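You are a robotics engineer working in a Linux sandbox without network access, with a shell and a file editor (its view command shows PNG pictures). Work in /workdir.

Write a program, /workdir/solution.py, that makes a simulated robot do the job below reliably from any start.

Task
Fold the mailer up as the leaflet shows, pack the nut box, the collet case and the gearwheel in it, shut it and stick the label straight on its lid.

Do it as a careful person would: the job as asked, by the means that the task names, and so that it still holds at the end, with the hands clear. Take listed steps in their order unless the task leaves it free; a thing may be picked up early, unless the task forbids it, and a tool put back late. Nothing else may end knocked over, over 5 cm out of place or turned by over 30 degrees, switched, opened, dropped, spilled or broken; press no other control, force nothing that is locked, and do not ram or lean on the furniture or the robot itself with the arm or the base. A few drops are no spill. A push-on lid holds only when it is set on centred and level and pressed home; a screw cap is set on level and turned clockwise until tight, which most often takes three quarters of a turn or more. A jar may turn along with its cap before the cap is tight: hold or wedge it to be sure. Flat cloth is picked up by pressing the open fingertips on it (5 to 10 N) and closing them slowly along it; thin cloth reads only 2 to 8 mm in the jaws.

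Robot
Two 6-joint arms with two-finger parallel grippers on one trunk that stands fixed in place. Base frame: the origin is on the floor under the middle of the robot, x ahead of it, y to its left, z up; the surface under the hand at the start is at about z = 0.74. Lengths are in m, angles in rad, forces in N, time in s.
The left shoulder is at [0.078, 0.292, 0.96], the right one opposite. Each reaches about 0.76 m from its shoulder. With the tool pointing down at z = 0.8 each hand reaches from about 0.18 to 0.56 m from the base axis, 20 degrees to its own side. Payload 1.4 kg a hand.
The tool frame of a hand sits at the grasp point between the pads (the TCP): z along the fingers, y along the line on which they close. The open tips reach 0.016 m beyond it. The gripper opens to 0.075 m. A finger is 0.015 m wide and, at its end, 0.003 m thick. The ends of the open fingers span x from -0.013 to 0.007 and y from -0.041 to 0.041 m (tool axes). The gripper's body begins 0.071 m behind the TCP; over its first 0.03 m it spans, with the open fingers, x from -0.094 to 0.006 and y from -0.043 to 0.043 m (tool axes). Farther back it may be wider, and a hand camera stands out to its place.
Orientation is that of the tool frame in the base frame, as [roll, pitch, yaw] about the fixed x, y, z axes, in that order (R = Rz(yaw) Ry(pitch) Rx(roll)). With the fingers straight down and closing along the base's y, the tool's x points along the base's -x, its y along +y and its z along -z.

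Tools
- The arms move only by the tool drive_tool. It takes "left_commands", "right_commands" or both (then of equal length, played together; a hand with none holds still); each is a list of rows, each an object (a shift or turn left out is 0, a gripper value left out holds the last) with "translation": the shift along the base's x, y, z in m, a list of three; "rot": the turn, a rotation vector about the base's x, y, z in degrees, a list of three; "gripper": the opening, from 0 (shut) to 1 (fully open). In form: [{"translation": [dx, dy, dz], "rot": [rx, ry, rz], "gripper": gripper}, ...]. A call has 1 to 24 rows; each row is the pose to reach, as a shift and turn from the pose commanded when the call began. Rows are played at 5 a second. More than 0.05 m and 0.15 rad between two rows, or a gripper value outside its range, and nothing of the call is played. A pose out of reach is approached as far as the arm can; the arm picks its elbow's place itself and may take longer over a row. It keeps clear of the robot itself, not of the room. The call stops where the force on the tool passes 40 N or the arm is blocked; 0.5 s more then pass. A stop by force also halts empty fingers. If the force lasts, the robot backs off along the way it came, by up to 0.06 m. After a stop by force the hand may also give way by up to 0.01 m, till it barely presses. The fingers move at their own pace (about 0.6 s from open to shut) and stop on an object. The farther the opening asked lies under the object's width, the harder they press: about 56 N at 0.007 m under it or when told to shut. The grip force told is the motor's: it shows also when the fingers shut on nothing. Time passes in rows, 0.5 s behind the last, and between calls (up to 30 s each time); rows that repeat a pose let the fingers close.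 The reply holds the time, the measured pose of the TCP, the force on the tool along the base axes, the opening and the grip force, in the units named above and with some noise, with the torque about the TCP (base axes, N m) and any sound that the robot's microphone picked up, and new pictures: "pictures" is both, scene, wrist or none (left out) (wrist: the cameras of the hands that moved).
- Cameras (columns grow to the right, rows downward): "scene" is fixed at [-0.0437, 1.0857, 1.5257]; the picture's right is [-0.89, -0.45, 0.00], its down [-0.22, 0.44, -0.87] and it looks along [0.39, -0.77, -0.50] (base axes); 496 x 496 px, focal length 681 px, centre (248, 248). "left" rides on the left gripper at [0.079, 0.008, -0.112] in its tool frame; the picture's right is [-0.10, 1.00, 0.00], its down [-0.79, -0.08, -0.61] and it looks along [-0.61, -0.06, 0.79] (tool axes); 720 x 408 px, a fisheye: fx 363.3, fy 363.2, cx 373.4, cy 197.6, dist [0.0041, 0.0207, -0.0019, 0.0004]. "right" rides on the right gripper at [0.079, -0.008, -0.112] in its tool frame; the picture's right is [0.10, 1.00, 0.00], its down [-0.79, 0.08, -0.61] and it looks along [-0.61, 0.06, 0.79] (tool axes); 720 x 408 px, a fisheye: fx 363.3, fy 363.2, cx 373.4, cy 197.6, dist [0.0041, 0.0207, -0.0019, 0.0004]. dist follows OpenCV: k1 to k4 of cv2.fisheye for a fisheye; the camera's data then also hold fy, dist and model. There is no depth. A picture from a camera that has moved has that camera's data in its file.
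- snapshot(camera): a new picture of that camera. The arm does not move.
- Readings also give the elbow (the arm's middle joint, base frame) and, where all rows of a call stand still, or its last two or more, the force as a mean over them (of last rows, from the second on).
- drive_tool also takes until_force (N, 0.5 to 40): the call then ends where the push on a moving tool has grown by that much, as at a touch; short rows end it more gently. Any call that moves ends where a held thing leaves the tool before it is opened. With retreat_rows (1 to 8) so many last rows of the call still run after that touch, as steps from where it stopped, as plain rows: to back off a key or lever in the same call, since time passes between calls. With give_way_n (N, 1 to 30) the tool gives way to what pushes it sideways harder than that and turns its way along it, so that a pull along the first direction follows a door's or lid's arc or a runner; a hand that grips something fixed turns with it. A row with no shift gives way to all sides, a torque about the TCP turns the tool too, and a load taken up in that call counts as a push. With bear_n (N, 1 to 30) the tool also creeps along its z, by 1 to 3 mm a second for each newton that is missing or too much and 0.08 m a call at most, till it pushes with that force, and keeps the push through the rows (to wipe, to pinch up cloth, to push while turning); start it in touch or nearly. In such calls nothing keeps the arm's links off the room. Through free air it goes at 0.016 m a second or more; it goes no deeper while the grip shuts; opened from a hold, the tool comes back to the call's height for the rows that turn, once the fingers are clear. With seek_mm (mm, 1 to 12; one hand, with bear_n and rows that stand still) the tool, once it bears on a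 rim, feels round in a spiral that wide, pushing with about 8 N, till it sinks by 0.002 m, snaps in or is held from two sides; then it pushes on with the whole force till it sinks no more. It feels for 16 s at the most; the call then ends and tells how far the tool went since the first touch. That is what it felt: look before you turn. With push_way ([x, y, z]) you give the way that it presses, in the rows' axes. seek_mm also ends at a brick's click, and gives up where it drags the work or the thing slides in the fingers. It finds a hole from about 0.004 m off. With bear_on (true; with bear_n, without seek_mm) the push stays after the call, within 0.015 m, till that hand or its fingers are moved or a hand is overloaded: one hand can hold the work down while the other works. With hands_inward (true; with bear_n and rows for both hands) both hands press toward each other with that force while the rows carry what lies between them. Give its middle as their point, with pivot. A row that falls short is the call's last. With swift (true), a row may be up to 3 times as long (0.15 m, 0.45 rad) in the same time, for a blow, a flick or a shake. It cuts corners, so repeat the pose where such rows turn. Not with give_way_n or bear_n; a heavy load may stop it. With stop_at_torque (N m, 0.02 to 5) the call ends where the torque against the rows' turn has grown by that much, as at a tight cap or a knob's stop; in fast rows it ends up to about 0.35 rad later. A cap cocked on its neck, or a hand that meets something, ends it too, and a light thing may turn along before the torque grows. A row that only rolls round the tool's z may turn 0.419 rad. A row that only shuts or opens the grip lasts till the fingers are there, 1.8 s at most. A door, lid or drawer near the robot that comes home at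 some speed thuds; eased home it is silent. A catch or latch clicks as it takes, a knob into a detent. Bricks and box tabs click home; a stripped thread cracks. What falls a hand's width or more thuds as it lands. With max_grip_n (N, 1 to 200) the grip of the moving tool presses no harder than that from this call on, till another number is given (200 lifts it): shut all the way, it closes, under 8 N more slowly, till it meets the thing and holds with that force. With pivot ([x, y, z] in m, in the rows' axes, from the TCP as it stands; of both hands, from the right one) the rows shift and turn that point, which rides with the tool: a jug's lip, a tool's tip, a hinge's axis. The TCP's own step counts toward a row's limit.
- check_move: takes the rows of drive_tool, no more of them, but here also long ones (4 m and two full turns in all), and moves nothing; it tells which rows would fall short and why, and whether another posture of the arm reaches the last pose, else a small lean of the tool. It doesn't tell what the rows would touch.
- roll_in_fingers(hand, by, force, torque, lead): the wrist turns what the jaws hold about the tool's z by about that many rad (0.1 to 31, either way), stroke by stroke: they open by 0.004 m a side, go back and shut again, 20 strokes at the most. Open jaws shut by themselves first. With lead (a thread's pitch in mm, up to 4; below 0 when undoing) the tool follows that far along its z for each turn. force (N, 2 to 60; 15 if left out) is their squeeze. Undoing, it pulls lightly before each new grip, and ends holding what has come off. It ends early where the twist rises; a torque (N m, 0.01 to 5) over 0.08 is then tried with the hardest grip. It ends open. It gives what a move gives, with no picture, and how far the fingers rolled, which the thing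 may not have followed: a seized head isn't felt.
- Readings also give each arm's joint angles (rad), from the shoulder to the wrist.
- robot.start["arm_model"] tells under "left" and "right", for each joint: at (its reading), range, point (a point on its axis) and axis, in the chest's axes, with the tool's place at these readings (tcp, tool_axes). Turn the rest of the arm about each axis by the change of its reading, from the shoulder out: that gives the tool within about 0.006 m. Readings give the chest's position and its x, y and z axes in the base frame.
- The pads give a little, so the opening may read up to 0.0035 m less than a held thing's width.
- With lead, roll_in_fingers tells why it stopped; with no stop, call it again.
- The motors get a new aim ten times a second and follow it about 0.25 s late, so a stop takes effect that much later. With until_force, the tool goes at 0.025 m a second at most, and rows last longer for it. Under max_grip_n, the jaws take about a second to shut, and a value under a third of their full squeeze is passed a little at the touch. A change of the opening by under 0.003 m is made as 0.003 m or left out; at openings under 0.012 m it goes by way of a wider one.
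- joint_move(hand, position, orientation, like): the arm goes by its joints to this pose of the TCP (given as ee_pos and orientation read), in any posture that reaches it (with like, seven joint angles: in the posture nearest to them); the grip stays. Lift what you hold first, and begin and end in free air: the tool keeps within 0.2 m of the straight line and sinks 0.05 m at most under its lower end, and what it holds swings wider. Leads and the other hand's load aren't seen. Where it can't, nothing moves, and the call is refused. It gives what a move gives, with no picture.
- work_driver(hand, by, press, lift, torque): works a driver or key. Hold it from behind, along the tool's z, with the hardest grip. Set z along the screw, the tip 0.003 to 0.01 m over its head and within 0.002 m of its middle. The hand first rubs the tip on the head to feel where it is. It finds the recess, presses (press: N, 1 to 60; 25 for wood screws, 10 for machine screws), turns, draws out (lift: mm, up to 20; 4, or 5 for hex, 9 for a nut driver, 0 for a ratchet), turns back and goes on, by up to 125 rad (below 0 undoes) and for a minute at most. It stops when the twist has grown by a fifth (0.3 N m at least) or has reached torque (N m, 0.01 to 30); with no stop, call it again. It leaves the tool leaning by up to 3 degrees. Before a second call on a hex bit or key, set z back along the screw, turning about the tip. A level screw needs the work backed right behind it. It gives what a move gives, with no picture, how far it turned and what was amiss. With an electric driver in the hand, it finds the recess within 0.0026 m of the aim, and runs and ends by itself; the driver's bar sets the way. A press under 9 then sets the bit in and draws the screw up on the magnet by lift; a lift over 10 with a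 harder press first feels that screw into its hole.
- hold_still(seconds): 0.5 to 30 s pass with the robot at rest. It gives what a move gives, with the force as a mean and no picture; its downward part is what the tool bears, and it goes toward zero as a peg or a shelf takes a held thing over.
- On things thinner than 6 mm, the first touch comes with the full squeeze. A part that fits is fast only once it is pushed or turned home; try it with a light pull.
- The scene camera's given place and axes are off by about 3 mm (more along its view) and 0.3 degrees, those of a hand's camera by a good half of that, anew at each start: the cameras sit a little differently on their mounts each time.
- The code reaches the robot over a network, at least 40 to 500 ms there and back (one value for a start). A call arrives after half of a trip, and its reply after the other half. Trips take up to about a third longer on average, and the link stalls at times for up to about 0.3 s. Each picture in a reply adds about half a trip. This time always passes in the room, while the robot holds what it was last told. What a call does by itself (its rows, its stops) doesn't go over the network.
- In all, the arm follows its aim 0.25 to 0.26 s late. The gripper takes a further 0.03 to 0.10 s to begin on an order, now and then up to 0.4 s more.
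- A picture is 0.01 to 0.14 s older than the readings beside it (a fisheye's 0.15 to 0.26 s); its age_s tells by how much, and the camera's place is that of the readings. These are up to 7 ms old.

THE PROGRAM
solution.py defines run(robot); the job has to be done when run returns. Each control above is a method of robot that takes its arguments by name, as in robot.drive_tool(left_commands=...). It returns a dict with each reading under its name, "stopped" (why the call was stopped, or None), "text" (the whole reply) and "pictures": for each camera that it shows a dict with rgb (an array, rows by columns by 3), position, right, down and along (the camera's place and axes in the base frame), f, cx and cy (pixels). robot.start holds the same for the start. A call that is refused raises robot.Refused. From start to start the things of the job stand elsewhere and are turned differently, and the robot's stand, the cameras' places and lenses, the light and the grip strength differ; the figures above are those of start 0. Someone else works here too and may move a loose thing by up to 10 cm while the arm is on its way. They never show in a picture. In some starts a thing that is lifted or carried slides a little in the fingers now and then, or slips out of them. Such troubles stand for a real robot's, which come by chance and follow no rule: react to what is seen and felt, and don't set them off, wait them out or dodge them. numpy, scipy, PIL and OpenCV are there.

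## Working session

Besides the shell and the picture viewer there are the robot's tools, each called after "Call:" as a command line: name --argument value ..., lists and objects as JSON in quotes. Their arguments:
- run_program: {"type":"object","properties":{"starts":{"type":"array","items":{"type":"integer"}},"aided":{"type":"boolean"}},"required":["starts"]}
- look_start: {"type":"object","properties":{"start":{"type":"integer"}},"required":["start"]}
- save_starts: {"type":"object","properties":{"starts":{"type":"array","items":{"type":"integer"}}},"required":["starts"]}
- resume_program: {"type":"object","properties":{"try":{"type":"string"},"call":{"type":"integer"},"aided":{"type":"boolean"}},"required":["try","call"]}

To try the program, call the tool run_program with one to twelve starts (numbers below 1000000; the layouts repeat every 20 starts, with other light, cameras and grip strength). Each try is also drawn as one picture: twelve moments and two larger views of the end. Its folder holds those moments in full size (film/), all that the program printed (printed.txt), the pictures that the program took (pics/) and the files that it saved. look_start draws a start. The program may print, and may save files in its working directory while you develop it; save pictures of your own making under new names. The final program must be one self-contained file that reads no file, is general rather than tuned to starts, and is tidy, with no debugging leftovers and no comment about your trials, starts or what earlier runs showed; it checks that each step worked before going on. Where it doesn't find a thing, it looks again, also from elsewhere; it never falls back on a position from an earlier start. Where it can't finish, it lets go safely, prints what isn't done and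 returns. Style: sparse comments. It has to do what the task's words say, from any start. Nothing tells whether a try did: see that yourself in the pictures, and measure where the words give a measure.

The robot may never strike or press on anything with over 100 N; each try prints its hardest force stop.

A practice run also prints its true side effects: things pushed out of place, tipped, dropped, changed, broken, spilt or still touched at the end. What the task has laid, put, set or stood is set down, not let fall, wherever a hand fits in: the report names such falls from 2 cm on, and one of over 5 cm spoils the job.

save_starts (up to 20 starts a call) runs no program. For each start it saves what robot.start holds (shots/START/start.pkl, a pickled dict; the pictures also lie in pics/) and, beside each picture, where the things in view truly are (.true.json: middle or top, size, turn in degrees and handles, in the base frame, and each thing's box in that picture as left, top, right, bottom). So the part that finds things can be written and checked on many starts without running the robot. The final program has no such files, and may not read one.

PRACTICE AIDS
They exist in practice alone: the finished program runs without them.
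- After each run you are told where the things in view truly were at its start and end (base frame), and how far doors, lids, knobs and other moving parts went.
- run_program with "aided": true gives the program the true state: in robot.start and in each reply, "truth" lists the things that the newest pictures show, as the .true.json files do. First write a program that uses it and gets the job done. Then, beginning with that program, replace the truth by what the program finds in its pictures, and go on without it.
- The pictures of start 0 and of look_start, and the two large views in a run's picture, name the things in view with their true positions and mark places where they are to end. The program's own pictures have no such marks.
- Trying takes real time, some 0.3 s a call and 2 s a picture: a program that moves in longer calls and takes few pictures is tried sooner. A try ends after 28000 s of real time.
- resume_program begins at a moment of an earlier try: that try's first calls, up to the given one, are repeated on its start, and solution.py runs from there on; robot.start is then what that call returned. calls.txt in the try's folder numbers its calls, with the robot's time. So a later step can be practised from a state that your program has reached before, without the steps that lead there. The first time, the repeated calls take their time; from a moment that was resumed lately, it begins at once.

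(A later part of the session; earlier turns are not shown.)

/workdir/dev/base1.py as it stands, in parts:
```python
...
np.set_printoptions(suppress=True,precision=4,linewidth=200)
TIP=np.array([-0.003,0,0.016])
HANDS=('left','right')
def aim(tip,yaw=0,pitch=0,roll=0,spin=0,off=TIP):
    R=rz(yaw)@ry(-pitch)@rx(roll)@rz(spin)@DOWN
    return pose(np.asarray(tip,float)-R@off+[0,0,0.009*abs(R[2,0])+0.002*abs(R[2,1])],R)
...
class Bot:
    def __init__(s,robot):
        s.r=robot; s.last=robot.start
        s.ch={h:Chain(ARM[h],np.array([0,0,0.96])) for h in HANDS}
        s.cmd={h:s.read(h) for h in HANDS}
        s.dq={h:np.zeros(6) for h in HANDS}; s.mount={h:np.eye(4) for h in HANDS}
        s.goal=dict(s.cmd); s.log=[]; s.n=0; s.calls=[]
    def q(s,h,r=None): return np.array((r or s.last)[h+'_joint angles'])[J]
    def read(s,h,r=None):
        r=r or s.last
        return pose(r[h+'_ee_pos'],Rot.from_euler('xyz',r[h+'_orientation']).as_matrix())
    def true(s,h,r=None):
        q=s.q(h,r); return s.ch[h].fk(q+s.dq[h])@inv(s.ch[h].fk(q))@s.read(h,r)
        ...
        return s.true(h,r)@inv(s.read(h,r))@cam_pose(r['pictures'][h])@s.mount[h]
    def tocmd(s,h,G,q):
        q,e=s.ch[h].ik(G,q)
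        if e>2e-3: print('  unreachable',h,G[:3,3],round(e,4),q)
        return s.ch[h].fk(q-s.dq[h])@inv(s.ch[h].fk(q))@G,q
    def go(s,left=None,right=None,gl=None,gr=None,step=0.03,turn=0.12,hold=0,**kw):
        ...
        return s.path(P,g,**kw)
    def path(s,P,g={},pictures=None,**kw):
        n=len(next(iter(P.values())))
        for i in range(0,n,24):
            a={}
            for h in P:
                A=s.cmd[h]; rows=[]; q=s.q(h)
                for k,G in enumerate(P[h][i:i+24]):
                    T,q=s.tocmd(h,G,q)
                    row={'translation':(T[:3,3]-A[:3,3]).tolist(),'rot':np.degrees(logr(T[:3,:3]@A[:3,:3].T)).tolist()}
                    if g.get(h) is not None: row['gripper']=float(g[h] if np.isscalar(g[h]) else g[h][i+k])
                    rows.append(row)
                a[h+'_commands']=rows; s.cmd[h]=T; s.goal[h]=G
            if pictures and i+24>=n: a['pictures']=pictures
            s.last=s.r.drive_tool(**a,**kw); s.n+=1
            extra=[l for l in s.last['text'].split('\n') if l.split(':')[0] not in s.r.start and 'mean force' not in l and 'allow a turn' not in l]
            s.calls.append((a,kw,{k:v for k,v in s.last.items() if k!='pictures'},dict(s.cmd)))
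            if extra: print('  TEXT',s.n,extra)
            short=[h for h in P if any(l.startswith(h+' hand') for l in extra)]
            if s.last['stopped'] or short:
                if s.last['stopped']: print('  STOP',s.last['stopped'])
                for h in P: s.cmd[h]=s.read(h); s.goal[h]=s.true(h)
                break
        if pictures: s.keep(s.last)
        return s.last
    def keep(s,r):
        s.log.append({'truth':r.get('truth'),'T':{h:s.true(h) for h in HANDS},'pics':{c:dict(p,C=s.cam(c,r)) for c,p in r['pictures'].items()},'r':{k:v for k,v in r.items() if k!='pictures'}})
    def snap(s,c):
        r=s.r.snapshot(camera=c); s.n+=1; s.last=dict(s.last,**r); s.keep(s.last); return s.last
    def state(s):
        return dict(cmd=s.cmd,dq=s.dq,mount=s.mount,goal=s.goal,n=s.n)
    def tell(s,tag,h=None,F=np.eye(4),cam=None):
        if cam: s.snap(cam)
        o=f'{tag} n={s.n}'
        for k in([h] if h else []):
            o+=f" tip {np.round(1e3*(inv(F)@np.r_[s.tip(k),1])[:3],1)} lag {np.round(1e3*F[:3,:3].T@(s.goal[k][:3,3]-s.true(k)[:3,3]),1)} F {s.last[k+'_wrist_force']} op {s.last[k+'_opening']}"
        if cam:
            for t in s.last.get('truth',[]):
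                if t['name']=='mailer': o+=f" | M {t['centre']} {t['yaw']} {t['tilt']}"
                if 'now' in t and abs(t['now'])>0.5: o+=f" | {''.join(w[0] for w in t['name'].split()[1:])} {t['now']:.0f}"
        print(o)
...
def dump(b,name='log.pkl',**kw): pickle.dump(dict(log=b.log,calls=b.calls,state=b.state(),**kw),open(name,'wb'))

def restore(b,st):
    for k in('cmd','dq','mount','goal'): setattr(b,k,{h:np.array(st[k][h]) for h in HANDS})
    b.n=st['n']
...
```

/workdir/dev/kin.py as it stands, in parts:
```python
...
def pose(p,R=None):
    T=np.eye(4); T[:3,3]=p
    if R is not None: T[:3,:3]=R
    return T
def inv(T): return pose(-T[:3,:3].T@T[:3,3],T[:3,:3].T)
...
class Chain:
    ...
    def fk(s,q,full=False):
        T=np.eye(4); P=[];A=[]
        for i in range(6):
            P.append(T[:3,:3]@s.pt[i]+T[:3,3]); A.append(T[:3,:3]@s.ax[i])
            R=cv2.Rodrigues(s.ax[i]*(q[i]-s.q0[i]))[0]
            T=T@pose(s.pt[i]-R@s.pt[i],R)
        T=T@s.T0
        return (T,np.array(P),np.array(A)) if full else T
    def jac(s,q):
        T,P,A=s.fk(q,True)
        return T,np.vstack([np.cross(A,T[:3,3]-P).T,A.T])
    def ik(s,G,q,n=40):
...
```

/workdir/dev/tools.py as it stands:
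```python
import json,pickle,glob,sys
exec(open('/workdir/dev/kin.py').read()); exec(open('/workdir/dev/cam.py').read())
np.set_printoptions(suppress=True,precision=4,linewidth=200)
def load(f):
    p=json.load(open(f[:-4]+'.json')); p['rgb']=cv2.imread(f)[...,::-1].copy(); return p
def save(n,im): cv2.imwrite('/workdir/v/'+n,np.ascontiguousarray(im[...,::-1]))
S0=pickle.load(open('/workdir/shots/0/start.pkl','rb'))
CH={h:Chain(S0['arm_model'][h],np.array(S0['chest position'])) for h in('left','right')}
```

Call:
run_program --starts '[9,4]' --aided true

```text
start 9: the program ran to its end; ended at 108 s after 71 calls; force stops 0; side effects: none; picture: runs/008_start9/film.png
truly, at the start (base frame, m): mailer middle [0.38, -0.086, 0.741], turned -84.0 degrees; nut box middle [0.446, 0.284, 0.748], turned 22.0 degrees; mailer inside top [0.384, -0.085, 0.743], turned -84.0 degrees; collet case middle [0.367, 0.377, 0.748], turned -94.0 degrees; gearwheel middle [0.304, 0.219, 0.748], turned -131.0 degrees; label middle [0.56, -0.28, 0.806], turned -90.0 degrees; mailer left inner wall middle [0.36, 0.1, 0.741], turned to -0.0 degrees (shut 90.0, open 0.0); mailer front wall middle [0.296, -0.095, 0.741], turned to 0.0 degrees (shut 90.0, open 0.0); mailer left wall top middle [0.364, 0.065, 0.741], turned to -0.0 degrees (shut 90.0, open 0.0); mailer left front ear middle [0.287, 0.007, 0.741], turned to -0.0 degrees (shut 90.0, open 0.0); mailer left outer wall middle [0.367, 0.03, 0.741], turned to -0.0 degrees (shut 90.0, open 0.0); mailer right front ear middle [0.308, -0.197, 0.741], turned to -0.0 degrees (shut 90.0, open 0.0); mailer left back ear middle [0.451, 0.025, 0.741], turned to 0.0 degrees (shut 90.0, open 0.0); mailer right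 outer wall middle [0.392, -0.201, 0.741], turned to -0.0 degrees (shut 90.0, open 0.0); mailer back wall middle [0.463, -0.077, 0.741], turned to -0.0 degrees (shut 90.0, open 0.0); leaflet middle [0.634, 0.293, 0.873], turned -91.0 degrees
truly, at the end (base frame, m): mailer middle [0.38, -0.086, 0.741], turned -84.0 degrees; nut box middle [0.446, 0.284, 0.748], turned 22.0 degrees; mailer inside top [0.384, -0.085, 0.743], turned -84.0 degrees; collet case middle [0.367, 0.377, 0.748], turned -94.0 degrees; gearwheel middle [0.304, 0.219, 0.748], turned -131.0 degrees; label middle [0.56, -0.28, 0.806], turned -90.0 degrees; mailer right front ear middle [0.308, -0.197, 0.741], turned to -0.0 degrees (shut 90.0, open 0.0); mailer right inner wall middle [0.399, -0.272, 0.741], turned to -0.0 degrees (shut 90.0, open 0.0); mailer right wall top middle [0.396, -0.237, 0.741], turned to -0.0 degrees (shut 90.0, open 0.0); mailer right outer wall middle [0.392, -0.201, 0.741], turned to -0.0 degrees (shut 90.0, open 0.0); mailer front wall middle [0.296, -0.095, 0.741], turned to 0.0 degrees (shut 90.0, open 0.0); mailer right back ear middle [0.472, -0.179, 0.741], turned to 0.0 degrees (shut 90.0, open 0.0); mailer left inner wall middle [0.36, 0.1, 0.741], turned to -0.0 degrees (shut 90.0, open 0.0); mailer back wall middle [0.463, -0.077, 0.741], turned to -0.0 degrees (shut 90.0, open 0.0); mailer right lid wing middle [0.555, -0.164, 0.741], turned to 0.0 degrees (shut 90.0, open 0.0); mailer left wall top middle [0.364, 0.065, 0.741], turned to -0.0 degrees (shut 90.0, open 0.0)
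truly, parts that move: mailer left inner wall turns from 90 (shut) to 0 (open) degrees: -0 at the start, -0 to -0 on the way, -0 at the end; mailer front wall turns from 90 (shut) to 0 (open) degrees: 0 at the start, 0 to 0 on the way, 0 at the end; mailer left wall top turns from 90 (shut) to 0 (open) degrees: -0 at the start, -0 to -0 on the way, -0 at the end; mailer left front ear turns from 90 (shut) to 0 (open) degrees: -0 at the start, -0 to -0 on the way, -0 at the end; mailer left outer wall turns from 90 (shut) to 0 (open) degrees: -0 at the start, -0 to -0 on the way, -0 at the end; mailer right front ear turns from 90 (shut) to 0 (open) degrees: -0 at the start, -0 to -0 on the way, -0 at the end; mailer left back ear turns from 90 (shut) to 0 (open) degrees: 0 at the start, 0 to 0 on the way, 0 at the end; mailer right outer wall turns from 90 (shut) to 0 (open) degrees: -0 at the start, -0 to -0 on the way, -0 at the end

start 4: the program ran to its end; ended at 127 s after 71 calls; force stops 0; side effects: none; picture: runs/008_start4/film.png
truly, at the start (base frame, m): mailer middle [0.375, -0.136, 0.741], turned -94.0 degrees; nut box middle [0.405, 0.198, 0.748], turned -26.0 degrees; mailer inside top [0.379, -0.136, 0.743], turned -94.0 degrees; collet case middle [0.358, 0.394, 0.748], turned -111.0 degrees; gearwheel middle [0.28, 0.049, 0.748], turned -99.0 degrees; label middle [0.51, -0.33, 0.806], turned -90.0 degrees; mailer left inner wall middle [0.389, 0.05, 0.741], turned to -0.0 degrees (shut 90.0, open 0.0); mailer front wall middle [0.291, -0.129, 0.741], turned to 0.0 degrees (shut 90.0, open 0.0); mailer right front ear middle [0.284, -0.232, 0.741], turned to -0.0 degrees (shut 90.0, open 0.0); mailer left wall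 top middle [0.386, 0.016, 0.741], turned to -0.0 degrees (shut 90.0, open 0.0); mailer left front ear middle [0.3, -0.027, 0.741], turned to -0.0 degrees (shut 90.0, open 0.0); mailer right outer wall middle [0.366, -0.251, 0.741], turned to -0.0 degrees (shut 90.0, open 0.0); mailer left outer wall middle [0.383, -0.02, 0.741], turned to -0.0 degrees (shut 90.0, open 0.0); mailer right wall top middle [0.363, -0.287, 0.741], turned to -0.0 degrees (shut 90.0, open 0.0); mailer right inner wall middle [0.36, -0.322, 0.741], turned to -0.0 degrees (shut 90.0, open 0.0); mailer back wall middle [0.459, -0.142, 0.741], turned to -0.0 degrees (shut 90.0, open 0.0)
truly, at the end (base frame, m): mailer middle [0.375, -0.136, 0.741], turned -94.0 degrees; nut box middle [0.405, 0.198, 0.748], turned -26.0 degrees; mailer inside top [0.379, -0.136, 0.743], turned -94.0 degrees; collet case middle [0.358, 0.394, 0.748], turned -111.0 degrees; gearwheel middle [0.28, 0.049, 0.748], turned -99.0 degrees; label middle [0.51, -0.33, 0.806], turned -90.0 degrees; mailer right front ear middle [0.284, -0.232, 0.741], turned to -0.0 degrees (shut 90.0, open 0.0); mailer right wall top middle [0.363, -0.287, 0.741], turned to -0.0 degrees (shut 90.0, open 0.0); mailer right outer wall middle [0.366, -0.251, 0.741], turned to -0.0 degrees (shut 90.0, open 0.0); mailer right inner wall middle [0.36, -0.322, 0.741], turned to -0.0 degrees (shut 90.0, open 0.0); mailer front wall middle [0.291, -0.129, 0.741], turned to 0.0 degrees (shut 90.0, open 0.0); mailer right back ear middle [0.449, -0.244, 0.741], turned to 0.0 degrees (shut 90.0, open 0.0); mailer back wall middle [0.459, -0.142, 0.741], turned to -0.0 degrees (shut 90.0, open 0.0); mailer right lid wing middle [0.533, -0.244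, 0.741], turned to 0.0 degrees (shut 90.0, open 0.0); mailer left front ear middle [0.3, -0.027, 0.741], turned to -0.0 degrees (shut 90.0, open 0.0); mailer left outer wall middle [0.383, -0.02, 0.741], turned to -0.0 degrees (shut 90.0, open 0.0)
truly, parts that move: mailer left inner wall turns from 90 (shut) to 0 (open) degrees: -0 at the start, -0 to -0 on the way, -0 at the end; mailer front wall turns from 90 (shut) to 0 (open) degrees: 0 at the start, 0 to 0 on the way, 0 at the end; mailer right front ear turns from 90 (shut) to 0 (open) degrees: -0 at the start, -0 to -0 on the way, -0 at the end; mailer left wall top turns from 90 (shut) to 0 (open) degrees: -0 at the start, -0 to -0 on the way, -0 at the end; mailer left front ear turns from 90 (shut) to 0 (open) degrees: -0 at the start, -0 to -0 on the way, -0 at the end; mailer right outer wall turns from 90 (shut) to 0 (open) degrees: -0 at the start, -0 to -0 on the way, -0 at the end; mailer left outer wall turns from 90 (shut) to 0 (open) degrees: -0 at the start, -0 to -0 on the way, -0 at the end; mailer right wall top turns from 90 (shut) to 0 (open) degrees: -0 at the start, -0 to -0 on the way, -0 at the end
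```

```bash
cd /workdir; python3 -c "import matplotlib" 2>&1; python3 - <<'E'
exec(open('/workdir/dev/tools.py').read())
im=np.full((800,1500,3),255,np.uint8); row=0
for s in(9,4):
  D=pickle.load(open(f'/workdir/runs/008_start{s}/fric.pkl','rb'))
  for h in('left','right'):
    qc=np.array([d[h][0] for d in D]); qr=np.array([d[h][1] for d in D])
    want=qc[1:]-qr[:-1]; lag=qc[1:]-qr[1:]
    big=abs(want)>0.02
    print(s,h,[ '%.1f±%.1f'%(1e3*np.mean((lag*np.sign(want))[:,j][big[:,j]]),1e3*np.std((lag*np.sign(want))[:,j][big[:,j]])) for j in range(6)])
    for j in range(6):
        ox,oy=j*250+125,row*200+100
        cv2.line(im,(ox-120,oy),(ox+120,oy),(200,200,200)); cv2.line(im,(ox,oy-95),(ox,oy+95),(200,200,200))
        for k,(w,l) in enumerate(zip(want[:,j],lag[:,j])):
            cv2.circle(im,(int(ox+np.clip(w*3000,-120,120)),int(oy-l*6000)),2,(255,0,0) if (k+1)%8<4 else (0,0,255),-1)
    row+=1
save('a.png',im)
E
```

```text
Traceback (most recent call last):
  File "<string>", line 1, in <module>
    import matplotlib
ModuleNotFoundError: No module named 'matplotlib'
9 left ['1.7±2.2', '1.0±2.7', '2.6±3.0', '1.8±3.0', '3.9±3.4', '3.3±2.8']
9 right ['1.1±2.5', '1.7±3.3', '2.7±3.8', '3.1±2.4', '3.6±1.8', '4.4±2.9']
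4 left ['0.2±3.2', '2.7±2.2', '2.8±2.6', '3.1±2.0', '2.0±3.3', '3.2±4.2']
4 right ['2.1±2.5', '2.8±3.5', '2.7±2.5', '2.6±2.3', '2.6±2.3', '3.2±2.8']
```

View /workdir/v/a.png

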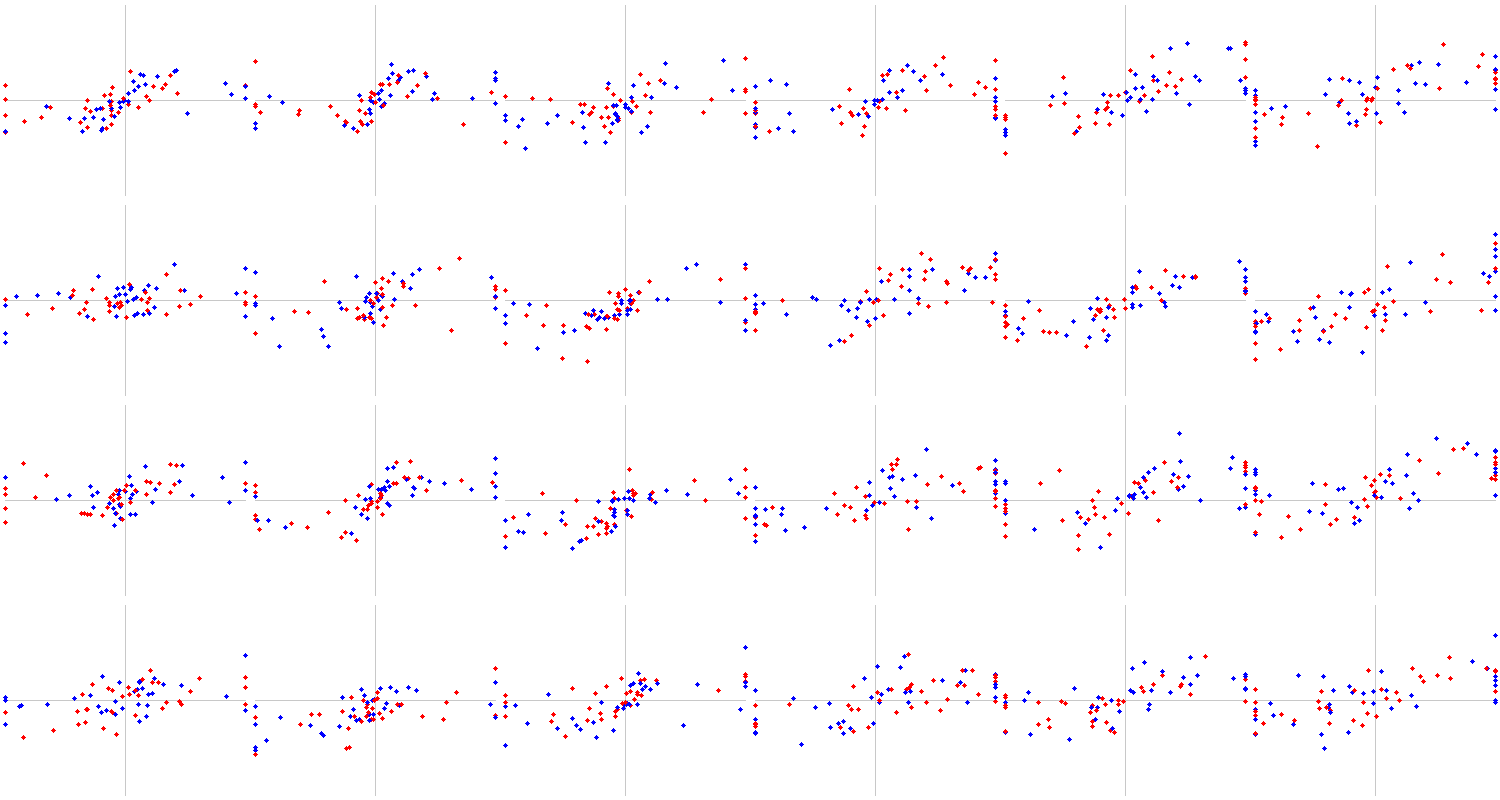

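```bash
cd /workdir/dev; cat > e4.py <<'E'
def run(robot):
    b=Bot(robot); restore(b,CP); F=CP['F']
    A=lambda x,y,z,*a,**k:F@aim([x/1e3,y/1e3,z/1e3],*a,**k)
    R=lambda x,z:A(x,-20,z,80,15)
    b.go(left=A(20,110,60,-20,10,-20),right=R(-130,50),gl=0,gr=0,hold=2)
    b.go(left=A(20,110,8,-20,10,-20),right=R(-124,8),hold=1)
    b.go(left=A(20,110,-12,-20,10,-20),hold=2); b.tell(f'l','left',F)
    for x,z in((-124,-2),(-124,0),(-118,0),(-112,0),(-104,0)):
        b.go(right=R(x,z),hold=1); b.tell(f'r {x} {z}','right',F)
    b.tell('push','right',F,'right')
    for x,z in((-104,6),(-102,14),(-97,24),(-85,32),(-70,38),(-55,40)):
        b.go(right=R(x,z),step=0.004,hold=1); b.tell(f'r {x} {z}','right',F,'right')
    b.go(right=R(-110,50),hold=2); b.tell('off','right',F,'right')
    for x,z in((-35,35),(-20,28),(-5,22)):
        b.go(right=R(x,z),step=0.01,hold=1); b.tell(f'r {x} {z}','right',F,'right')
        b.go(right=R(-110,50),hold=2); b.tell('off','right',F,'right')
    robot.hold_still(seconds=20); b.tell('later','right',F,'right'); b.snap('scene')
    dump(b,F=F)
E
./mk ../runs/006_start9/cp_cal.pkl e4.py
```

```text
(no output)
```

Call:
resume_program --try "006_start9" --call 12 --aided true

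```text
start 9: the program ran to its end; ended at 86 s after 38 calls; force stops 0; side effects: spares box left side is still touched; picture: runs/009_start9/film.png
truly, at the start (base frame, m): mailer middle [0.38, -0.086, 0.741], turned -84.0 degrees; nut box middle [0.446, 0.284, 0.748], turned 22.0 degrees; mailer inside top [0.384, -0.085, 0.743], turned -84.0 degrees; collet case middle [0.367, 0.377, 0.748], turned -94.0 degrees; gearwheel middle [0.304, 0.219, 0.748], turned -131.0 degrees; label middle [0.56, -0.28, 0.806], turned -90.0 degrees; mailer left inner wall middle [0.36, 0.1, 0.741], turned to -0.0 degrees (shut 90.0, open 0.0); mailer front wall middle [0.296, -0.095, 0.741], turned to 0.0 degrees (shut 90.0, open 0.0); mailer left wall top middle [0.364, 0.065, 0.741], turned to -0.0 degrees (shut 90.0, open 0.0); mailer left front ear middle [0.287, 0.007, 0.741], turned to -0.0 degrees (shut 90.0, open 0.0); mailer left outer wall middle [0.367, 0.03, 0.741], turned to -0.0 degrees (shut 90.0, open 0.0); mailer right front ear middle [0.308, -0.197, 0.741], turned to -0.0 degrees (shut 90.0, open 0.0); mailer left back ear middle [0.451, 0.025, 0.741], turned to 0.0 degrees (shut 90.0, open 0.0); mailer right outer wall middle [0.392, -0.201, 0.741], turned to -0.0 degrees (shut 90.0, open 0.0); mailer back wall middle [0.463, -0.077, 0.741], turned to -0.0 degrees (shut 90.0, open 0.0); leaflet middle [0.634, 0.293, 0.873], turned -91.0 degrees
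truly, at the end (base frame, m): mailer middle [0.38, -0.086, 0.741], turned -84.0 degrees; nut box middle [0.446, 0.284, 0.748], turned 22.0 degrees; mailer inside top [0.384, -0.086, 0.743], turned -84.0 degrees; collet case middle [0.367, 0.377, 0.748], turned -94.0 degrees; gearwheel middle [0.304, 0.219, 0.748], turned -131.0 degrees; label middle [0.56, -0.28, 0.806], turned -90.0 degrees; mailer left outer wall middle [0.367, 0.029, 0.741], turned to -0.0 degrees (shut 90.0, open 0.0); mailer left wall top middle [0.364, 0.065, 0.741], turned to 0.1 degrees (shut 90.0, open 0.0); mailer left back ear middle [0.451, 0.025, 0.742], turned to 0.0 degrees (shut 90.0, open 0.0); mailer left inner wall middle [0.36, 0.1, 0.742], turned to -0.0 degrees (shut 90.0, open 0.0); mailer front wall middle [0.296, -0.095, 0.742], turned to -0.0 degrees (shut 90.0, open 0.0); mailer right front ear middle [0.308, -0.197, 0.742], turned to -0.0 degrees (shut 90.0, open 0.0); mailer left front ear middle [0.287, 0.007, 0.741], turned to 0.0 degrees (shut 90.0, open 0.0); mailer back wall middle [0.463, -0.077, 0.741], turned to 0.0 degrees (shut 90.0, open 0.0); mailer left lid wing middle [0.535, 0.027, 0.741], turned to 0.0 degrees (shut 90.0, open 0.0); mailer right outer wall middle [0.392, -0.201, 0.742], turned to -0.0 degrees (shut 90.0, open 0.0)
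truly, parts that move: mailer left inner wall turns from 90 (shut) to 0 (open) degrees: -0 at the start, -0 to -0 on the way, -0 at the end; mailer front wall turns from 90 (shut) to 0 (open) degrees: 0 at the start, 0 to 0 on the way, -0 at the end; mailer left wall top turns from 90 (shut) to 0 (open) degrees: -0 at the start, -0 to 0.1 on the way, 0.1 at the end; mailer left front ear turns from 90 (shut) to 0 (open) degrees: -0 at the start, -0 to -0 on the way, 0 at the end; mailer left outer wall turns from 90 (shut) to 0 (open) degrees: -0 at the start, -0 to -0 on the way, -0 at the end; mailer right front ear turns from 90 (shut) to 0 (open) degrees: -0 at the start, -0 to -0 on the way, -0 at the end; mailer left back ear turns from 90 (shut) to 0 (open) degrees: 0 at the start, 0 to 0 on the way, 0 at the end; mailer right outer wall turns from 90 (shut) to 0 (open) degrees: -0 at the start, -0 to -0 on the way, -0 at the end
l n=15 tip [ 20.5 108.8   3.8] lag [ -0.5   1.1 -15.8] F [-2.1, 2.1, 8.0] op 0.0
r -124 -2 n=16 tip [-124.   -20.7   -0.9] lag [-0.   0.7 -1.1] F [0.3, 0.6, 4.2] op 0.0
r -124 0 n=17 tip [-124.5  -21.2   -0.8] lag [0.4 1.1 0.8] F [0.1, -0.6, -1.1] op 0.0
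r -118 0 n=18 tip [-117.3  -21.     0.3] lag [-0.7  1.  -0.3] F [-1.2, -0.6, 0.4] op 0.0
r -112 0 n=19 tip [-117.   -22.6   -0.3] lag [4.7 2.5 0.2] F [-1.0, -0.6, 0.7] op 0.0
r -104 0 n=20 tip [-116.4  -23.4   -0.4] lag [11.8  3.3  0.4] F [-1.1, 0.7, 1.1] op 0.0
push n=21 tip [-116.4  -23.4   -0.4] lag [11.8  3.3  0.4] F [-1.1, 0.7, 1.1] op 0.0 | M [0.38, -0.086, 0.741] -84.0 0
r -104 6 n=23 tip [-111.3  -22.7    4.2] lag [6.9 2.6 1.8] F [-1.1, -0.2, 0.1] op 0.0 | M [0.38, -0.086, 0.742] -84.0 0
r -102 14 n=25 tip [-104.1  -19.7   12. ] lag [ 2.  -0.3  2. ] F [-0.3, 0.4, -0.3] op 0.0 | M [0.38, -0.086, 0.741] -84.0 0
r -97 24 n=27 tip [-100.   -20.    21.8] lag [2.8 0.1 2.2] F [0.2, 0.0, 0.2] op 0.0 | M [0.38, -0.086, 0.741] -84.0 0
r -85 32 n=29 tip [-86.6 -19.2  31.5] lag [ 1.5 -0.8  0.5] F [-1.9, -0.6, 0.1] op 0.0 | M [0.38, -0.086, 0.741] -84.0 0
r -70 38 n=31 tip [-70.9 -20.3  38.7] lag [ 1.   0.2 -0.7] F [0.0, 0.8, -0.4] op 0.0 | M [0.38, -0.086, 0.741] -84.0 0
r -55 40 n=33 tip [-56.  -19.5  40.1] lag [ 1.1 -0.5 -0.1] F [-1.0, -0.2, 0.0] op 0.0 | M [0.38, -0.086, 0.741] -84.0 0
off n=35 tip [-109.   -21.2   48.5] lag [-1.1  1.2  1.5] F [1.7, -0.6, -0.2] op 0.0 | M [0.38, -0.086, 0.741] -84.0 0
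r -35 35 n=37 tip [-34.7 -19.7  36. ] lag [-0.3 -0.3 -1. ] F [-0.1, -0.6, 0.6] op 0.0 | M [0.38, -0.086, 0.741] -84.0 0
off n=39 tip [-110.6  -20.3   49.2] lag [0.6 0.3 0.8] F [-0.4, 0.1, -0.4] op 0.0 | M [0.38, -0.086, 0.741] -84.0 0
r -20 28 n=41 tip [-20.6 -21.2  28.8] lag [ 0.6  1.2 -0.8] F [-0.6, -0.6, 0.7] op 0.0 | M [0.38, -0.086, 0.741] -84.0 0
off n=43 tip [-110.2  -21.3   49.1] lag [0.1 1.3 0.8] F [0.3, -0.1, -0.3] op 0.0 | M [0.38, -0.086, 0.741] -84.0 0
r -5 22 n=45 tip [ -5.8 -20.   22.5] lag [ 0.8 -0.1 -0.5] F [-0.6, -0.7, 0.2] op 0.0 | M [0.38, -0.086, 0.741] -84.0 0
off n=47 tip [-109.6  -19.9   48.3] lag [-0.5 -0.1  1.7] F [0.3, 0.2, -0.3] op 0.0 | M [0.38, -0.086, 0.741] -84.0 0
later n=48 tip [-109.6  -19.9   48.3] lag [-0.5 -0.1  1.7] F [0.3, 0.2, -0.3] op 0.0 | M [0.38, -0.086, 0.741] -84.0 0
```

```bash
cd /workdir; python3 - <<'E'
exec(open('/workdir/dev/tools.py').read())
for run,h,idx in(('006_start9','left',range(6,12)),('007_start9','right',range(2,11)),('009_start9','right',range(2,12))):
    L=pickle.load(open(f'/workdir/runs/{run}/log.pkl','rb'))
    C=L['calls'][12:] if run[:3]=='006' else L['calls']
    for i in idx:
        a,kw,r,cmd=C[i]; q=np.array(r[h+'_joint angles'])[J]
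        T=pose(r[h+'_ee_pos'],Rot.from_euler('xyz',r[h+'_orientation']).as_matrix())
        qc=CH[h].ik(cmd[h],q)[0]; qr=CH[h].ik(T,q)[0]
        f=r.get(h+'_mean force',r[h+'_wrist_force'])
        tau=-CH[h].jac(qr)[1].T@np.r_[f,r[h+'_moment']]
        print(run[:3],i,np.round(1e3*(qc-qr),0),np.round(tau,2),f,r[h+'_moment'])
E
```

```text
006 6 [ -5.  70.  27. -97.  -7.   1.] [-0.26 -0.21 -1.03 -0.7   0.1  -0.06] [-2.8, 1.6, 0.8] [0.0, -0.01, -0.02]
006 7 [  1.  13.  -1. -12.   7.   0.] [ 0.05  1.64  0.77  0.05  0.   -0.  ] [-0.42, 0.51, 4.52] [0.05, 0.03, 0.0]
006 8 [  2.  23.   2. -25.   9.  -1.] [-0.06  2.02  0.38 -0.35  0.03 -0.05] [-2.26, 1.65, 6.56] [0.08, 0.01, 0.01]
006 9 [  3.  33.   2. -35.  11.  -0.] [-0.    2.84  0.13 -0.75  0.09 -0.08] [-4.15, 3.48, 9.79] [0.01, 0.01, -0.01]
006 10 [  3.  44.   3. -47.  11.  -0.] [-0.11  3.66  0.68 -0.62  0.14 -0.06] [-4.04, 3.13, 11.8] [0.06, 0.04, -0.04]
006 11 [  3.  54.   4. -58.  11.  -0.] [ 0.11  4.4   0.84 -0.73  0.08 -0.07] [-4.43, 4.13, 14.18] [0.07, 0.07, -0.03]
007 2 [-4.  5. -1.  1. -8. -7.] [ 0.02  0.03  0.01 -0.03 -0.03 -0.01] [0.02, -0.03, 0.29] [-0.04, 0.01, -0.01]
007 3 [-4.  4. -2. -0. -8. -6.] [-0.1   0.14  0.04 -0.02  0.11 -0.05] [-0.47, 0.26, 0.73] [0.02, 0.01, -0.03]
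007 4 [-3.  5.  0. -6. -7. -5.] [-0.05  0.6   0.17 -0.1   0.05 -0.04] [-0.73, -0.31, 3.02] [0.01, -0.03, -0.02]
007 5 [ -3.  16.   2. -18.  -8.  -7.] [-0.11  0.9  -0.16 -0.47  0.04 -0.07] [-2.0, -1.35, 5.78] [-0.04, -0.04, 0.01]
007 6 [ -5.   9.   1. -34.   7. -10.] [-0.41  0.52 -0.5  -0.58  0.24 -0.11] [-2.88, -0.62, 4.37] [-0.04, -0.03, 0.02]
007 7 [ -8.  11.  -0. -50.  18. -16.] [-0.5   0.49 -0.82 -0.81  0.35 -0.2 ] [-3.87, -0.82, 4.95] [-0.02, -0.02, -0.02]
007 8 [ -8.  14.  -9. -57.  30. -20.] [-0.7   0.52 -0.67 -0.73  0.5  -0.19] [-3.99, 0.02, 4.74] [0.0, 0.0, 0.0]
007 9 [-4. -7.  0. -6.  5. -7.] [ 0.28 -0.04  0.09  0.07 -0.14  0.01] [0.9, -0.5, -0.4] [0.01, 0.03, -0.02]
007 10 [-5. -6. -3.  1.  2. -7.] [-0.14 -0.31 -0.22 -0.02  0.07  0.01] [-0.3, 0.3, -1.2] [0.01, 0.0, 0.02]
009 2 [-1.  4. -1. -0. -3. -0.] [ 0.01  0.03  0.01 -0.03 -0.03 -0.01] [0.0, -0.02, 0.27] [-0.04, 0.01, -0.01]
009 3 [ 0.  4.  2. -8. -3.  1.] [-0.03  1.12  0.93  0.2   0.04 -0.02] [0.3, 0.6, 4.2] [-0.04, 0.0, -0.03]
009 4 [ 1. -4.  1. -3. -3.  1.] [ 0.13 -0.34 -0.33 -0.1  -0.09  0.  ] [0.1, -0.6, -1.1] [0.0, 0.01, 0.0]
009 5 [ 3.  0.  2. -4. -3.  3.] [-0.08 -0.17 -0.53 -0.32  0.05 -0.06] [-1.2, -0.6, 0.4] [-0.01, 0.0, -0.01]
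009 6 [  1.   2.  -3. -18.   5.  -1.] [-0.01 -0.05 -0.4  -0.27  0.03 -0.09] [-1.0, -0.6, 0.7] [0.01, 0.0, -0.05]
009 7 [ -4.   2.  -4. -42.  15.  -7.] [-0.33  0.19 -0.02 -0.09  0.21 -0.06] [-1.1, 0.7, 1.1] [-0.01, -0.01, -0.01]
009 8 [  2.  -2.  -7. -15.  11.  -2.] [-0.09 -0.21 -0.46 -0.28  0.1  -0.12] [-1.1, -0.2, 0.1] [-0.01, 0.04, -0.06]
009 9 [-0. -7. -0.  0.  7. -2.] [-0.15 -0.08 -0.05 -0.01  0.13 -0.01] [-0.3, 0.4, -0.3] [0.03, 0.03, 0.01]
009 10 [-1. -5. -4.  2.  7. -2.] [ 0.06  0.1   0.12  0.06 -0.03 -0.  ] [0.2, 0.0, 0.2] [0.0, -0.02, -0.02]
009 11 [-3.  0. -3.  2.  3. -3.] [-0.21 -0.28 -0.76 -0.44  0.12 -0.08] [-1.9, -0.6, 0.1] [0.01, -0.01, 0.0]
```

```bash
cd /workdir; python3 - <<'E'
exec(open('/workdir/dev/tools.py').read())
L=pickle.load(open('/workdir/runs/009_start9/log.pkl','rb'))
save('a.png',np.hstack([cv2.resize(l['pics']['right']['rgb'][60:260,270:470],None,fx=2.5,fy=2.5,interpolation=cv2.INTER_CUBIC) for l in L['log'][:3]]))
E
cd dev; python3 - <<'E'
s=open('base1.py').read()
s=s.replace("""    def tocmd(s,h,G,q):
        q,e=s.ch[h].ik(G,q)
        if e>2e-3: print('  unreachable',h,G[:3,3],round(e,4),q)
        return s.ch[h].fk(q-s.dq[h])@inv(s.ch[h].fk(q))@G,q""","""    def tocmd(s,h,G,q,f):
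        q,e=s.ch[h].ik(G,q)
        if e>2e-3: print('  unreachable',h,G[:3,3],round(e,4),q)
        T,Jm=s.ch[h].jac(q)
        bend=Jm.T@np.r_[f,np.cross(T[:3,:3]@TIP,f)]/KP
        return s.ch[h].fk(q-s.dq[h]+bend)@inv(T)@G,q""")
s=s.replace("TIP=np.array","KP=np.array([80,80,80,10,10,10.])\nTIP=np.array")
s=s.replace("def path(s,P,g={},pictures=None,**kw):\n        n=len(next(iter(P.values())))","def path(s,P,g={},pictures=None,fl=None,fr=None,ramp=None,**kw):\n        n=len(next(iter(P.values()))); f0=dict(s.f); f1={h:s.f[h] if f is None else np.array(f,float) for h,f in zip(HANDS,(fl,fr))}; ramp=ramp or n")
s=s.replace("T,q=s.tocmd(h,G,q)","s.f[h]=f0[h]+(f1[h]-f0[h])*min(1,(i+k+1)/ramp); T,q=s.tocmd(h,G,q,s.f[h])")
s=s.replace("s.log=[]; s.n=0;","s.f={h:np.zeros(3) for h in HANDS}; s.log=[]; s.n=0;")
s=s.replace("for h in P: s.cmd[h]=s.read(h); s.goal[h]=s.true(h)","for h in P: s.cmd[h]=s.read(h); s.goal[h]=s.true(h); s.f[h]=np.zeros(3)")
s=s.replace("goal=s.goal,n=s.n)","goal=s.goal,f=s.f,n=s.n)").replace("for k in('cmd','dq','mount','goal'): setattr","for k in set(st)&{'cmd','dq','mount','goal','f'}: setattr")
s=s.replace("""F {s.last[k+'_wrist_force']} op""","""F {np.round(F[:3,:3].T@s.push(k),1)} op""")
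s=s.replace("    def keep(s,r):","""    def push(s,h):
        q=s.ch[h].ik(s.read(h),s.q(h))[0]; tau=KP*(s.ch[h].ik(s.cmd[h],q)[0]-q); T,Jm=s.ch[h].jac(q)
        A=(Jm[:3]+np.cross(Jm[3:].T,T[:3,:3]@TIP).T).T; w=1/np.array([.3,.3,.3,.06,.06,.06])
        return np.linalg.lstsq(A*w[:,None],tau*w,rcond=None)[0]
    def keep(s,r):""")
open('base1.py','w').write(s)
E
cat > e4.py <<'E'
def run(robot):
    b=Bot(robot); restore(b,CP); F=CP['F']
    A=lambda x,y,z,*a,**k:F@aim([x/1e3,y/1e3,z/1e3],*a,**k)
    V=lambda *v:F[:3,:3]@v
    b.go(left=A(20,110,60,-20,10,-20),right=A(-130,-20,50,80,15),gl=0,gr=0,hold=2)
    b.go(left=A(20,110,8,-20,10,-20),hold=1)
    b.go(left=A(20,110,3,-20,10,-20),fl=V(0,0,-12),hold=3,ramp=3); b.tell(f'l','left',F)
    for roll,f in((0,5),(-20,5),(-20,9)):
        R=lambda x,z:A(x,-30,z,90,5,roll)
        b.go(right=R(-124,8),hold=1,fr=V(0,0,0)); print(b.goal['right'][:3,2])
        for x,z in((-124,0),(-117,0)):
            b.go(right=R(x,z),hold=1); b.tell(f'r {x} {z}','right',F)
        b.go(right=R(-117,0),fr=V(f,0,0),hold=4); b.tell('push','right',F,'right')
        for x,z in((-117,3),(-117,6),(-116,10)):
            b.go(right=R(x,z),fr=V(f,0,z*0.1),step=0.002,hold=1); b.tell(f'r {x} {z}','right',F,'right')
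        if any(t.get('now',0)>5 for t in b.last['truth']): break
        b.go(right=R(-124,20),hold=1,fr=V(0,0,0))
    for x,z in((-97,24),(-85,32),(-70,38),(-55,40)):
        b.go(right=R(x,z),step=0.004,hold=1,fr=V(1,0,0)); b.tell(f'r {x} {z}','right',F,'right')
    b.go(right=R(-110,50),hold=2,fr=V(0,0,0)); b.tell('off','right',F,'right')
    for x,z in((-35,35),(-20,28),(-5,22)):
        b.go(right=R(x,z),step=0.01,hold=1); b.tell(f'r {x} {z}','right',F,'right')
        b.go(right=R(-110,50),hold=2); b.tell('off','right',F,'right')
    robot.hold_still(seconds=20); b.tell('later','right',F,'right'); b.snap('scene')
    dump(b,F=F)
E
./mk ../runs/006_start9/cp_cal.pkl e4.py
```

```text
(no output)
```

View /workdir/v/a.png

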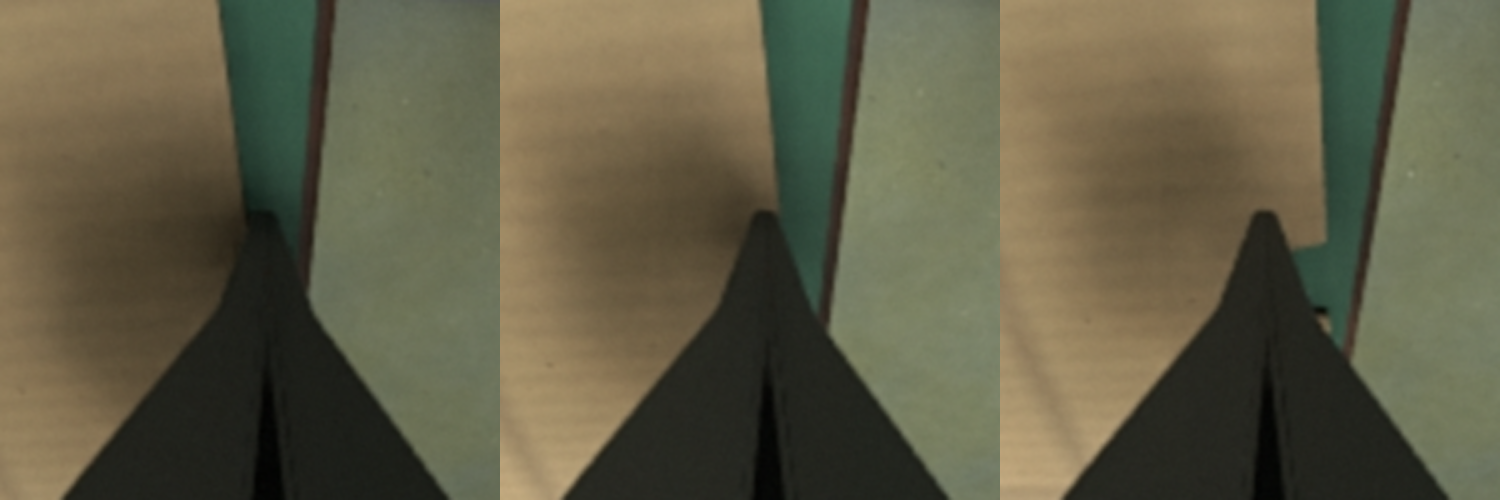

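Call:
resume_program --try "006_start9" --call 12 --aided true

```text
start 9: the program ran to its end; ended at 110 s after 64 calls; force stops 0; side effects: spares box left side is still touched; picture: runs/010_start9/film.png
truly, at the start (base frame, m): mailer middle [0.38, -0.086, 0.741], turned -84.0 degrees; nut box middle [0.446, 0.284, 0.748], turned 22.0 degrees; mailer inside top [0.384, -0.085, 0.743], turned -84.0 degrees; collet case middle [0.367, 0.377, 0.748], turned -94.0 degrees; gearwheel middle [0.304, 0.219, 0.748], turned -131.0 degrees; label middle [0.56, -0.28, 0.806], turned -90.0 degrees; mailer left inner wall middle [0.36, 0.1, 0.741], turned to -0.0 degrees (shut 90.0, open 0.0); mailer front wall middle [0.296, -0.095, 0.741], turned to 0.0 degrees (shut 90.0, open 0.0); mailer left wall top middle [0.364, 0.065, 0.741], turned to -0.0 degrees (shut 90.0, open 0.0); mailer left front ear middle [0.287, 0.007, 0.741], turned to -0.0 degrees (shut 90.0, open 0.0); mailer left outer wall middle [0.367, 0.03, 0.741], turned to -0.0 degrees (shut 90.0, open 0.0); mailer right front ear middle [0.308, -0.197, 0.741], turned to -0.0 degrees (shut 90.0, open 0.0); mailer left back ear middle [0.451, 0.025, 0.741], turned to 0.0 degrees (shut 90.0, open 0.0); mailer right outer wall middle [0.392, -0.201, 0.741], turned to -0.0 degrees (shut 90.0, open 0.0); mailer back wall middle [0.463, -0.077, 0.741], turned to -0.0 degrees (shut 90.0, open 0.0); leaflet middle [0.634, 0.293, 0.873], turned -91.0 degrees
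truly, at the end (base frame, m): mailer middle [0.385, -0.086, 0.742], turned -82.0 degrees; nut box middle [0.446, 0.284, 0.748], turned 22.0 degrees; mailer inside top [0.389, -0.085, 0.743], turned -82.0 degrees; collet case middle [0.367, 0.377, 0.748], turned -94.0 degrees; gearwheel middle [0.304, 0.219, 0.748], turned -131.0 degrees; label middle [0.56, -0.28, 0.806], turned -90.0 degrees; mailer left outer wall middle [0.369, 0.029, 0.741], turned to -0.0 degrees (shut 90.0, open 0.0); mailer left wall top middle [0.363, 0.064, 0.741], turned to 0.1 degrees (shut 90.0, open 0.0); mailer left back ear middle [0.452, 0.028, 0.742], turned to 0.0 degrees (shut 90.0, open 0.0); mailer left inner wall middle [0.358, 0.099, 0.742], turned to -0.0 degrees (shut 90.0, open 0.0); mailer front wall middle [0.303, -0.098, 0.742], turned to -0.0 degrees (shut 90.0, open 0.0); mailer right front ear middle [0.319, -0.199, 0.742], turned to 0.0 degrees (shut 90.0, open 0.0); mailer left front ear middle [0.289, 0.004, 0.742], turned to 0.0 degrees (shut 90.0, open 0.0); mailer back wall middle [0.469, -0.074, 0.742], turned to 0.0 degrees (shut 90.0, open 0.0); mailer left lid wing middle [0.536, 0.033, 0.742], turned to 0.0 degrees (shut 90.0, open 0.0); mailer right outer wall middle [0.402, -0.201, 0.742], turned to -0.0 degrees (shut 90.0, open 0.0)
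truly, parts that move: mailer left inner wall turns from 90 (shut) to 0 (open) degrees: -0 at the start, -0 to -0 on the way, -0 at the end; mailer front wall turns from 90 (shut) to 0 (open) degrees: 0 at the start, 0 to 0 on the way, -0 at the end; mailer left wall top turns from 90 (shut) to 0 (open) degrees: -0 at the start, -0 to 0.1 on the way, 0.1 at the end; mailer left front ear turns from 90 (shut) to 0 (open) degrees: -0 at the start, -0 to -0 on the way, 0 at the end; mailer left outer wall turns from 90 (shut) to 0 (open) degrees: -0 at the start, -0 to -0 on the way, -0 at the end; mailer right front ear turns from 90 (shut) to 0 (open) degrees: -0 at the start, -0 to -0 on the way, 0 at the end; mailer left back ear turns from 90 (shut) to 0 (open) degrees: 0 at the start, 0 to 0 on the way, 0 at the end; mailer right outer wall turns from 90 (shut) to 0 (open) degrees: -0 at the start, -0 to -0 on the way, -0 at the end
.742] -82.0 0
r -117 3 n=34 tip [-88.4 -17.7  16.1] lag [-26.9 -11.9 -12.7] F [-0.7 -0.1  1.5] op 0.0 | M [0.385, -0.086, 0.742] -82.0 0
r -117 6 n=36 tip [-87.  -17.9  19.9] lag [-28.3 -11.6 -13.5] F [-0.6 -0.   1.6] op 0.0 | M [0.385, -0.086, 0.742] -82.0 0
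r -116 10 n=38 tip [-85.7 -17.   24.4] lag [-28.5 -12.5 -14. ] F [-0.6 -0.1  1.7] op 0.0 | M [0.385, -0.086, 0.742] -82.0 0
[ 0.3315  0.1176 -0.9361]
r -124 0 n=41 tip [-123.5  -31.3    1.4] lag [-0.4  1.3 -1.4] F [ 0.7  0.1 -2.2] op 0.0
r -117 0 n=42 tip [-118.   -31.6    0.4] lag [ 1.   1.6 -0.4] F [ 0.3  0.  -1.2] op 0.0
push n=44 tip [-67.3  -9.1  25.4] lag [-46.7 -20.2 -24.6] F [-0.7 -0.1  1.4] op 0.0 | M [0.385, -0.086, 0.742] -82.0 0
r -117 3 n=46 tip [-65.9  -7.8  29.3] lag [-48.  -21.4 -25.5] F [-1.  -0.2  1.8] op 0.0 | M [0.385, -0.086, 0.742] -82.0 0
r -117 6 n=48 tip [-65.9  -8.   33.4] lag [-48.  -21.3 -26.6] F [ 0.  -0.1  0.6] op 0.0 | M [0.385, -0.086, 0.742] -82.0 0
r -116 10 n=50 tip [-64.   -8.8  38.4] lag [-48.9 -20.4 -27.5] F [-0.2 -0.1  0.9] op 0.0 | M [0.385, -0.086, 0.742] -82.0 0
r -97 24 n=53 tip [-90.7 -28.2  26.7] lag [-5.9 -1.7 -2.7] F [-0.1  0.1  0.1] op 0.0 | M [0.385, -0.086, 0.742] -82.0 0
r -85 32 n=55 tip [-80.  -28.6  33.4] lag [-4.7 -1.4 -1.3] F [-0.5  0.1  1.2] op 0.0 | M [0.385, -0.086, 0.742] -82.0 0
r -70 38 n=57 tip [-63.6 -28.5  41.3] lag [-6.  -1.4 -3.3] F [ 0.   0.1 -0.3] op 0.0 | M [0.385, -0.086, 0.742] -82.0 0
r -55 40 n=59 tip [-47.4 -28.2  44.5] lag [-7.1 -1.7 -4.4] F [ 0.2  0.1 -0.9] op 0.0 | M [0.385, -0.086, 0.742] -82.0 0
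off n=61 tip [-109.4  -30.9   49.3] lag [-0.6  0.8  0.7] F [-0.8  0.1  1.5] op 0.0 | M [0.385, -0.086, 0.742] -82.0 0
r -35 35 n=63 tip [-34.5 -29.6  35.3] lag [-0.4 -0.5 -0.3] F [-0.1  0.2 -0.2] op 0.0 | M [0.385, -0.086, 0.742] -82.0 0
off n=65 tip [-109.4  -30.    49. ] lag [-0.6  0.   1. ] F [-0.8  0.   1.7] op 0.0 | M [0.385, -0.086, 0.742] -82.0 0
r -20 28 n=67 tip [-20.7 -30.3  29.1] lag [ 0.8  0.3 -1. ] F [ 0.4  0.1 -1.2] op 0.0 | M [0.385, -0.086, 0.742] -82.0 0
off n=69 tip [-108.9  -28.6   48.8] lag [-1.  -1.4  1.2] F [-1.3 -0.2  2.4] op 0.0 | M [0.385, -0.086, 0.742] -82.0 0
r -5 22 n=71 tip [ -6.5 -29.4  22.8] lag [ 1.6 -0.7 -0.8] F [ 0.4  0.1 -1.2] op 0.0 | M [0.385, -0.086, 0.742] -82.0 0
off n=73 tip [-110.8  -31.2   49.3] lag [0.7 1.2 0.7] F [-0.3 -0.1  0.7] op 0.0 | M [0.385, -0.086, 0.742] -82.0 0
later n=74 tip [-110.8  -31.2   49.3] lag [0.7 1.2 0.7] F [-0.3 -0.1  0.7] op 0.0 | M [0.385, -0.086, 0.742] -82.0 0
```

```bash
cd /workdir; head -16 runs/010_start9/printed.txt | cut -c1-220;  python3 - <<'E'
exec(open('/workdir/dev/tools.py').read())
L=pickle.load(open('/workdir/runs/010_start9/log.pkl','rb'))
save('a.png',np.hstack([cv2.resize(l['pics']['right']['rgb'][60:260,290:450],None,fx=2,fy=2,interpolation=cv2.INTER_CUBIC) for l in L['log'][:5]]))
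E
```

```text
l n=15 tip [ 19.1 113.5   2.3] lag [ 1.  -3.3  0.6] F [ -0.   -0.4 -12.2] op 0.0
[-0.0092  0.0867 -0.9962]
r -124 0 n=17 tip [-124.4  -29.6    1. ] lag [ 0.5 -0.3 -1. ] F [ 0.2 -0.2 -1.2] op 0.0
r -117 0 n=18 tip [-117.9  -29.4    0.4] lag [ 0.9 -0.6 -0.4] F [ 0.1 -0.2 -0.4] op 0.0
push n=20 tip [-108.4  -27.4    1.3] lag [-8.1 -2.5 -1.4] F [ 3.9  0.1 -0.1] op 0.0 | M [0.385, -0.086, 0.742] -82.0 0
r -117 3 n=22 tip [-88.2 -19.5   5.3] lag [-27.1 -10.1  -2.5] F [ 0.5 -0.2  3.6] op 0.0 | M [0.385, -0.086, 0.742] -82.0 0
r -117 6 n=24 tip [-80.3 -14.7  12.5] lag [-34.6 -14.7  -6.8] F [ 0.2 -0.5  1.5] op 0.0 | M [0.385, -0.086, 0.742] -82.0 0
r -116 10 n=26 tip [-79.6 -16.   16.9] lag [-34.3 -13.4  -7.2] F [ 0.2 -0.4  1.5] op 0.0 | M [0.385, -0.086, 0.742] -82.0 0
[ 0.3315  0.1176 -0.9361]
r -124 0 n=29 tip [-124.2  -28.8    1.2] lag [ 0.2 -1.2 -1.2] F [ 1.1 -0.1 -2.6] op 0.0
r -117 0 n=30 tip [-117.2  -29.9    1.2] lag [ 0.2 -0.1 -1.1] F [ 0.9  0.1 -2.3] op 0.0
push n=32 tip [-89.2 -17.7  13.1] lag [-26.1 -11.8 -12.8] F [-0.1 -0.   0.3] op 0.0 | M [0.385, -0.086, 0.742] -82.0 0
r -117 3 n=34 tip [-88.4 -17.7  16.1] lag [-26.9 -11.9 -12.7] F [-0.7 -0.1  1.5] op 0.0 | M [0.385, -0.086, 0.742] -82.0 0
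r -117 6 n=36 tip [-87.  -17.9  19.9] lag [-28.3 -11.6 -13.5] F [-0.6 -0.   1.6] op 0.0 | M [0.385, -0.086, 0.742] -82.0 0
r -116 10 n=38 tip [-85.7 -17.   24.4] lag [-28.5 -12.5 -14. ] F [-0.6 -0.1  1.7] op 0.0 | M [0.385, -0.086, 0.742] -82.0 0
[ 0.3315  0.1176 -0.9361]
```

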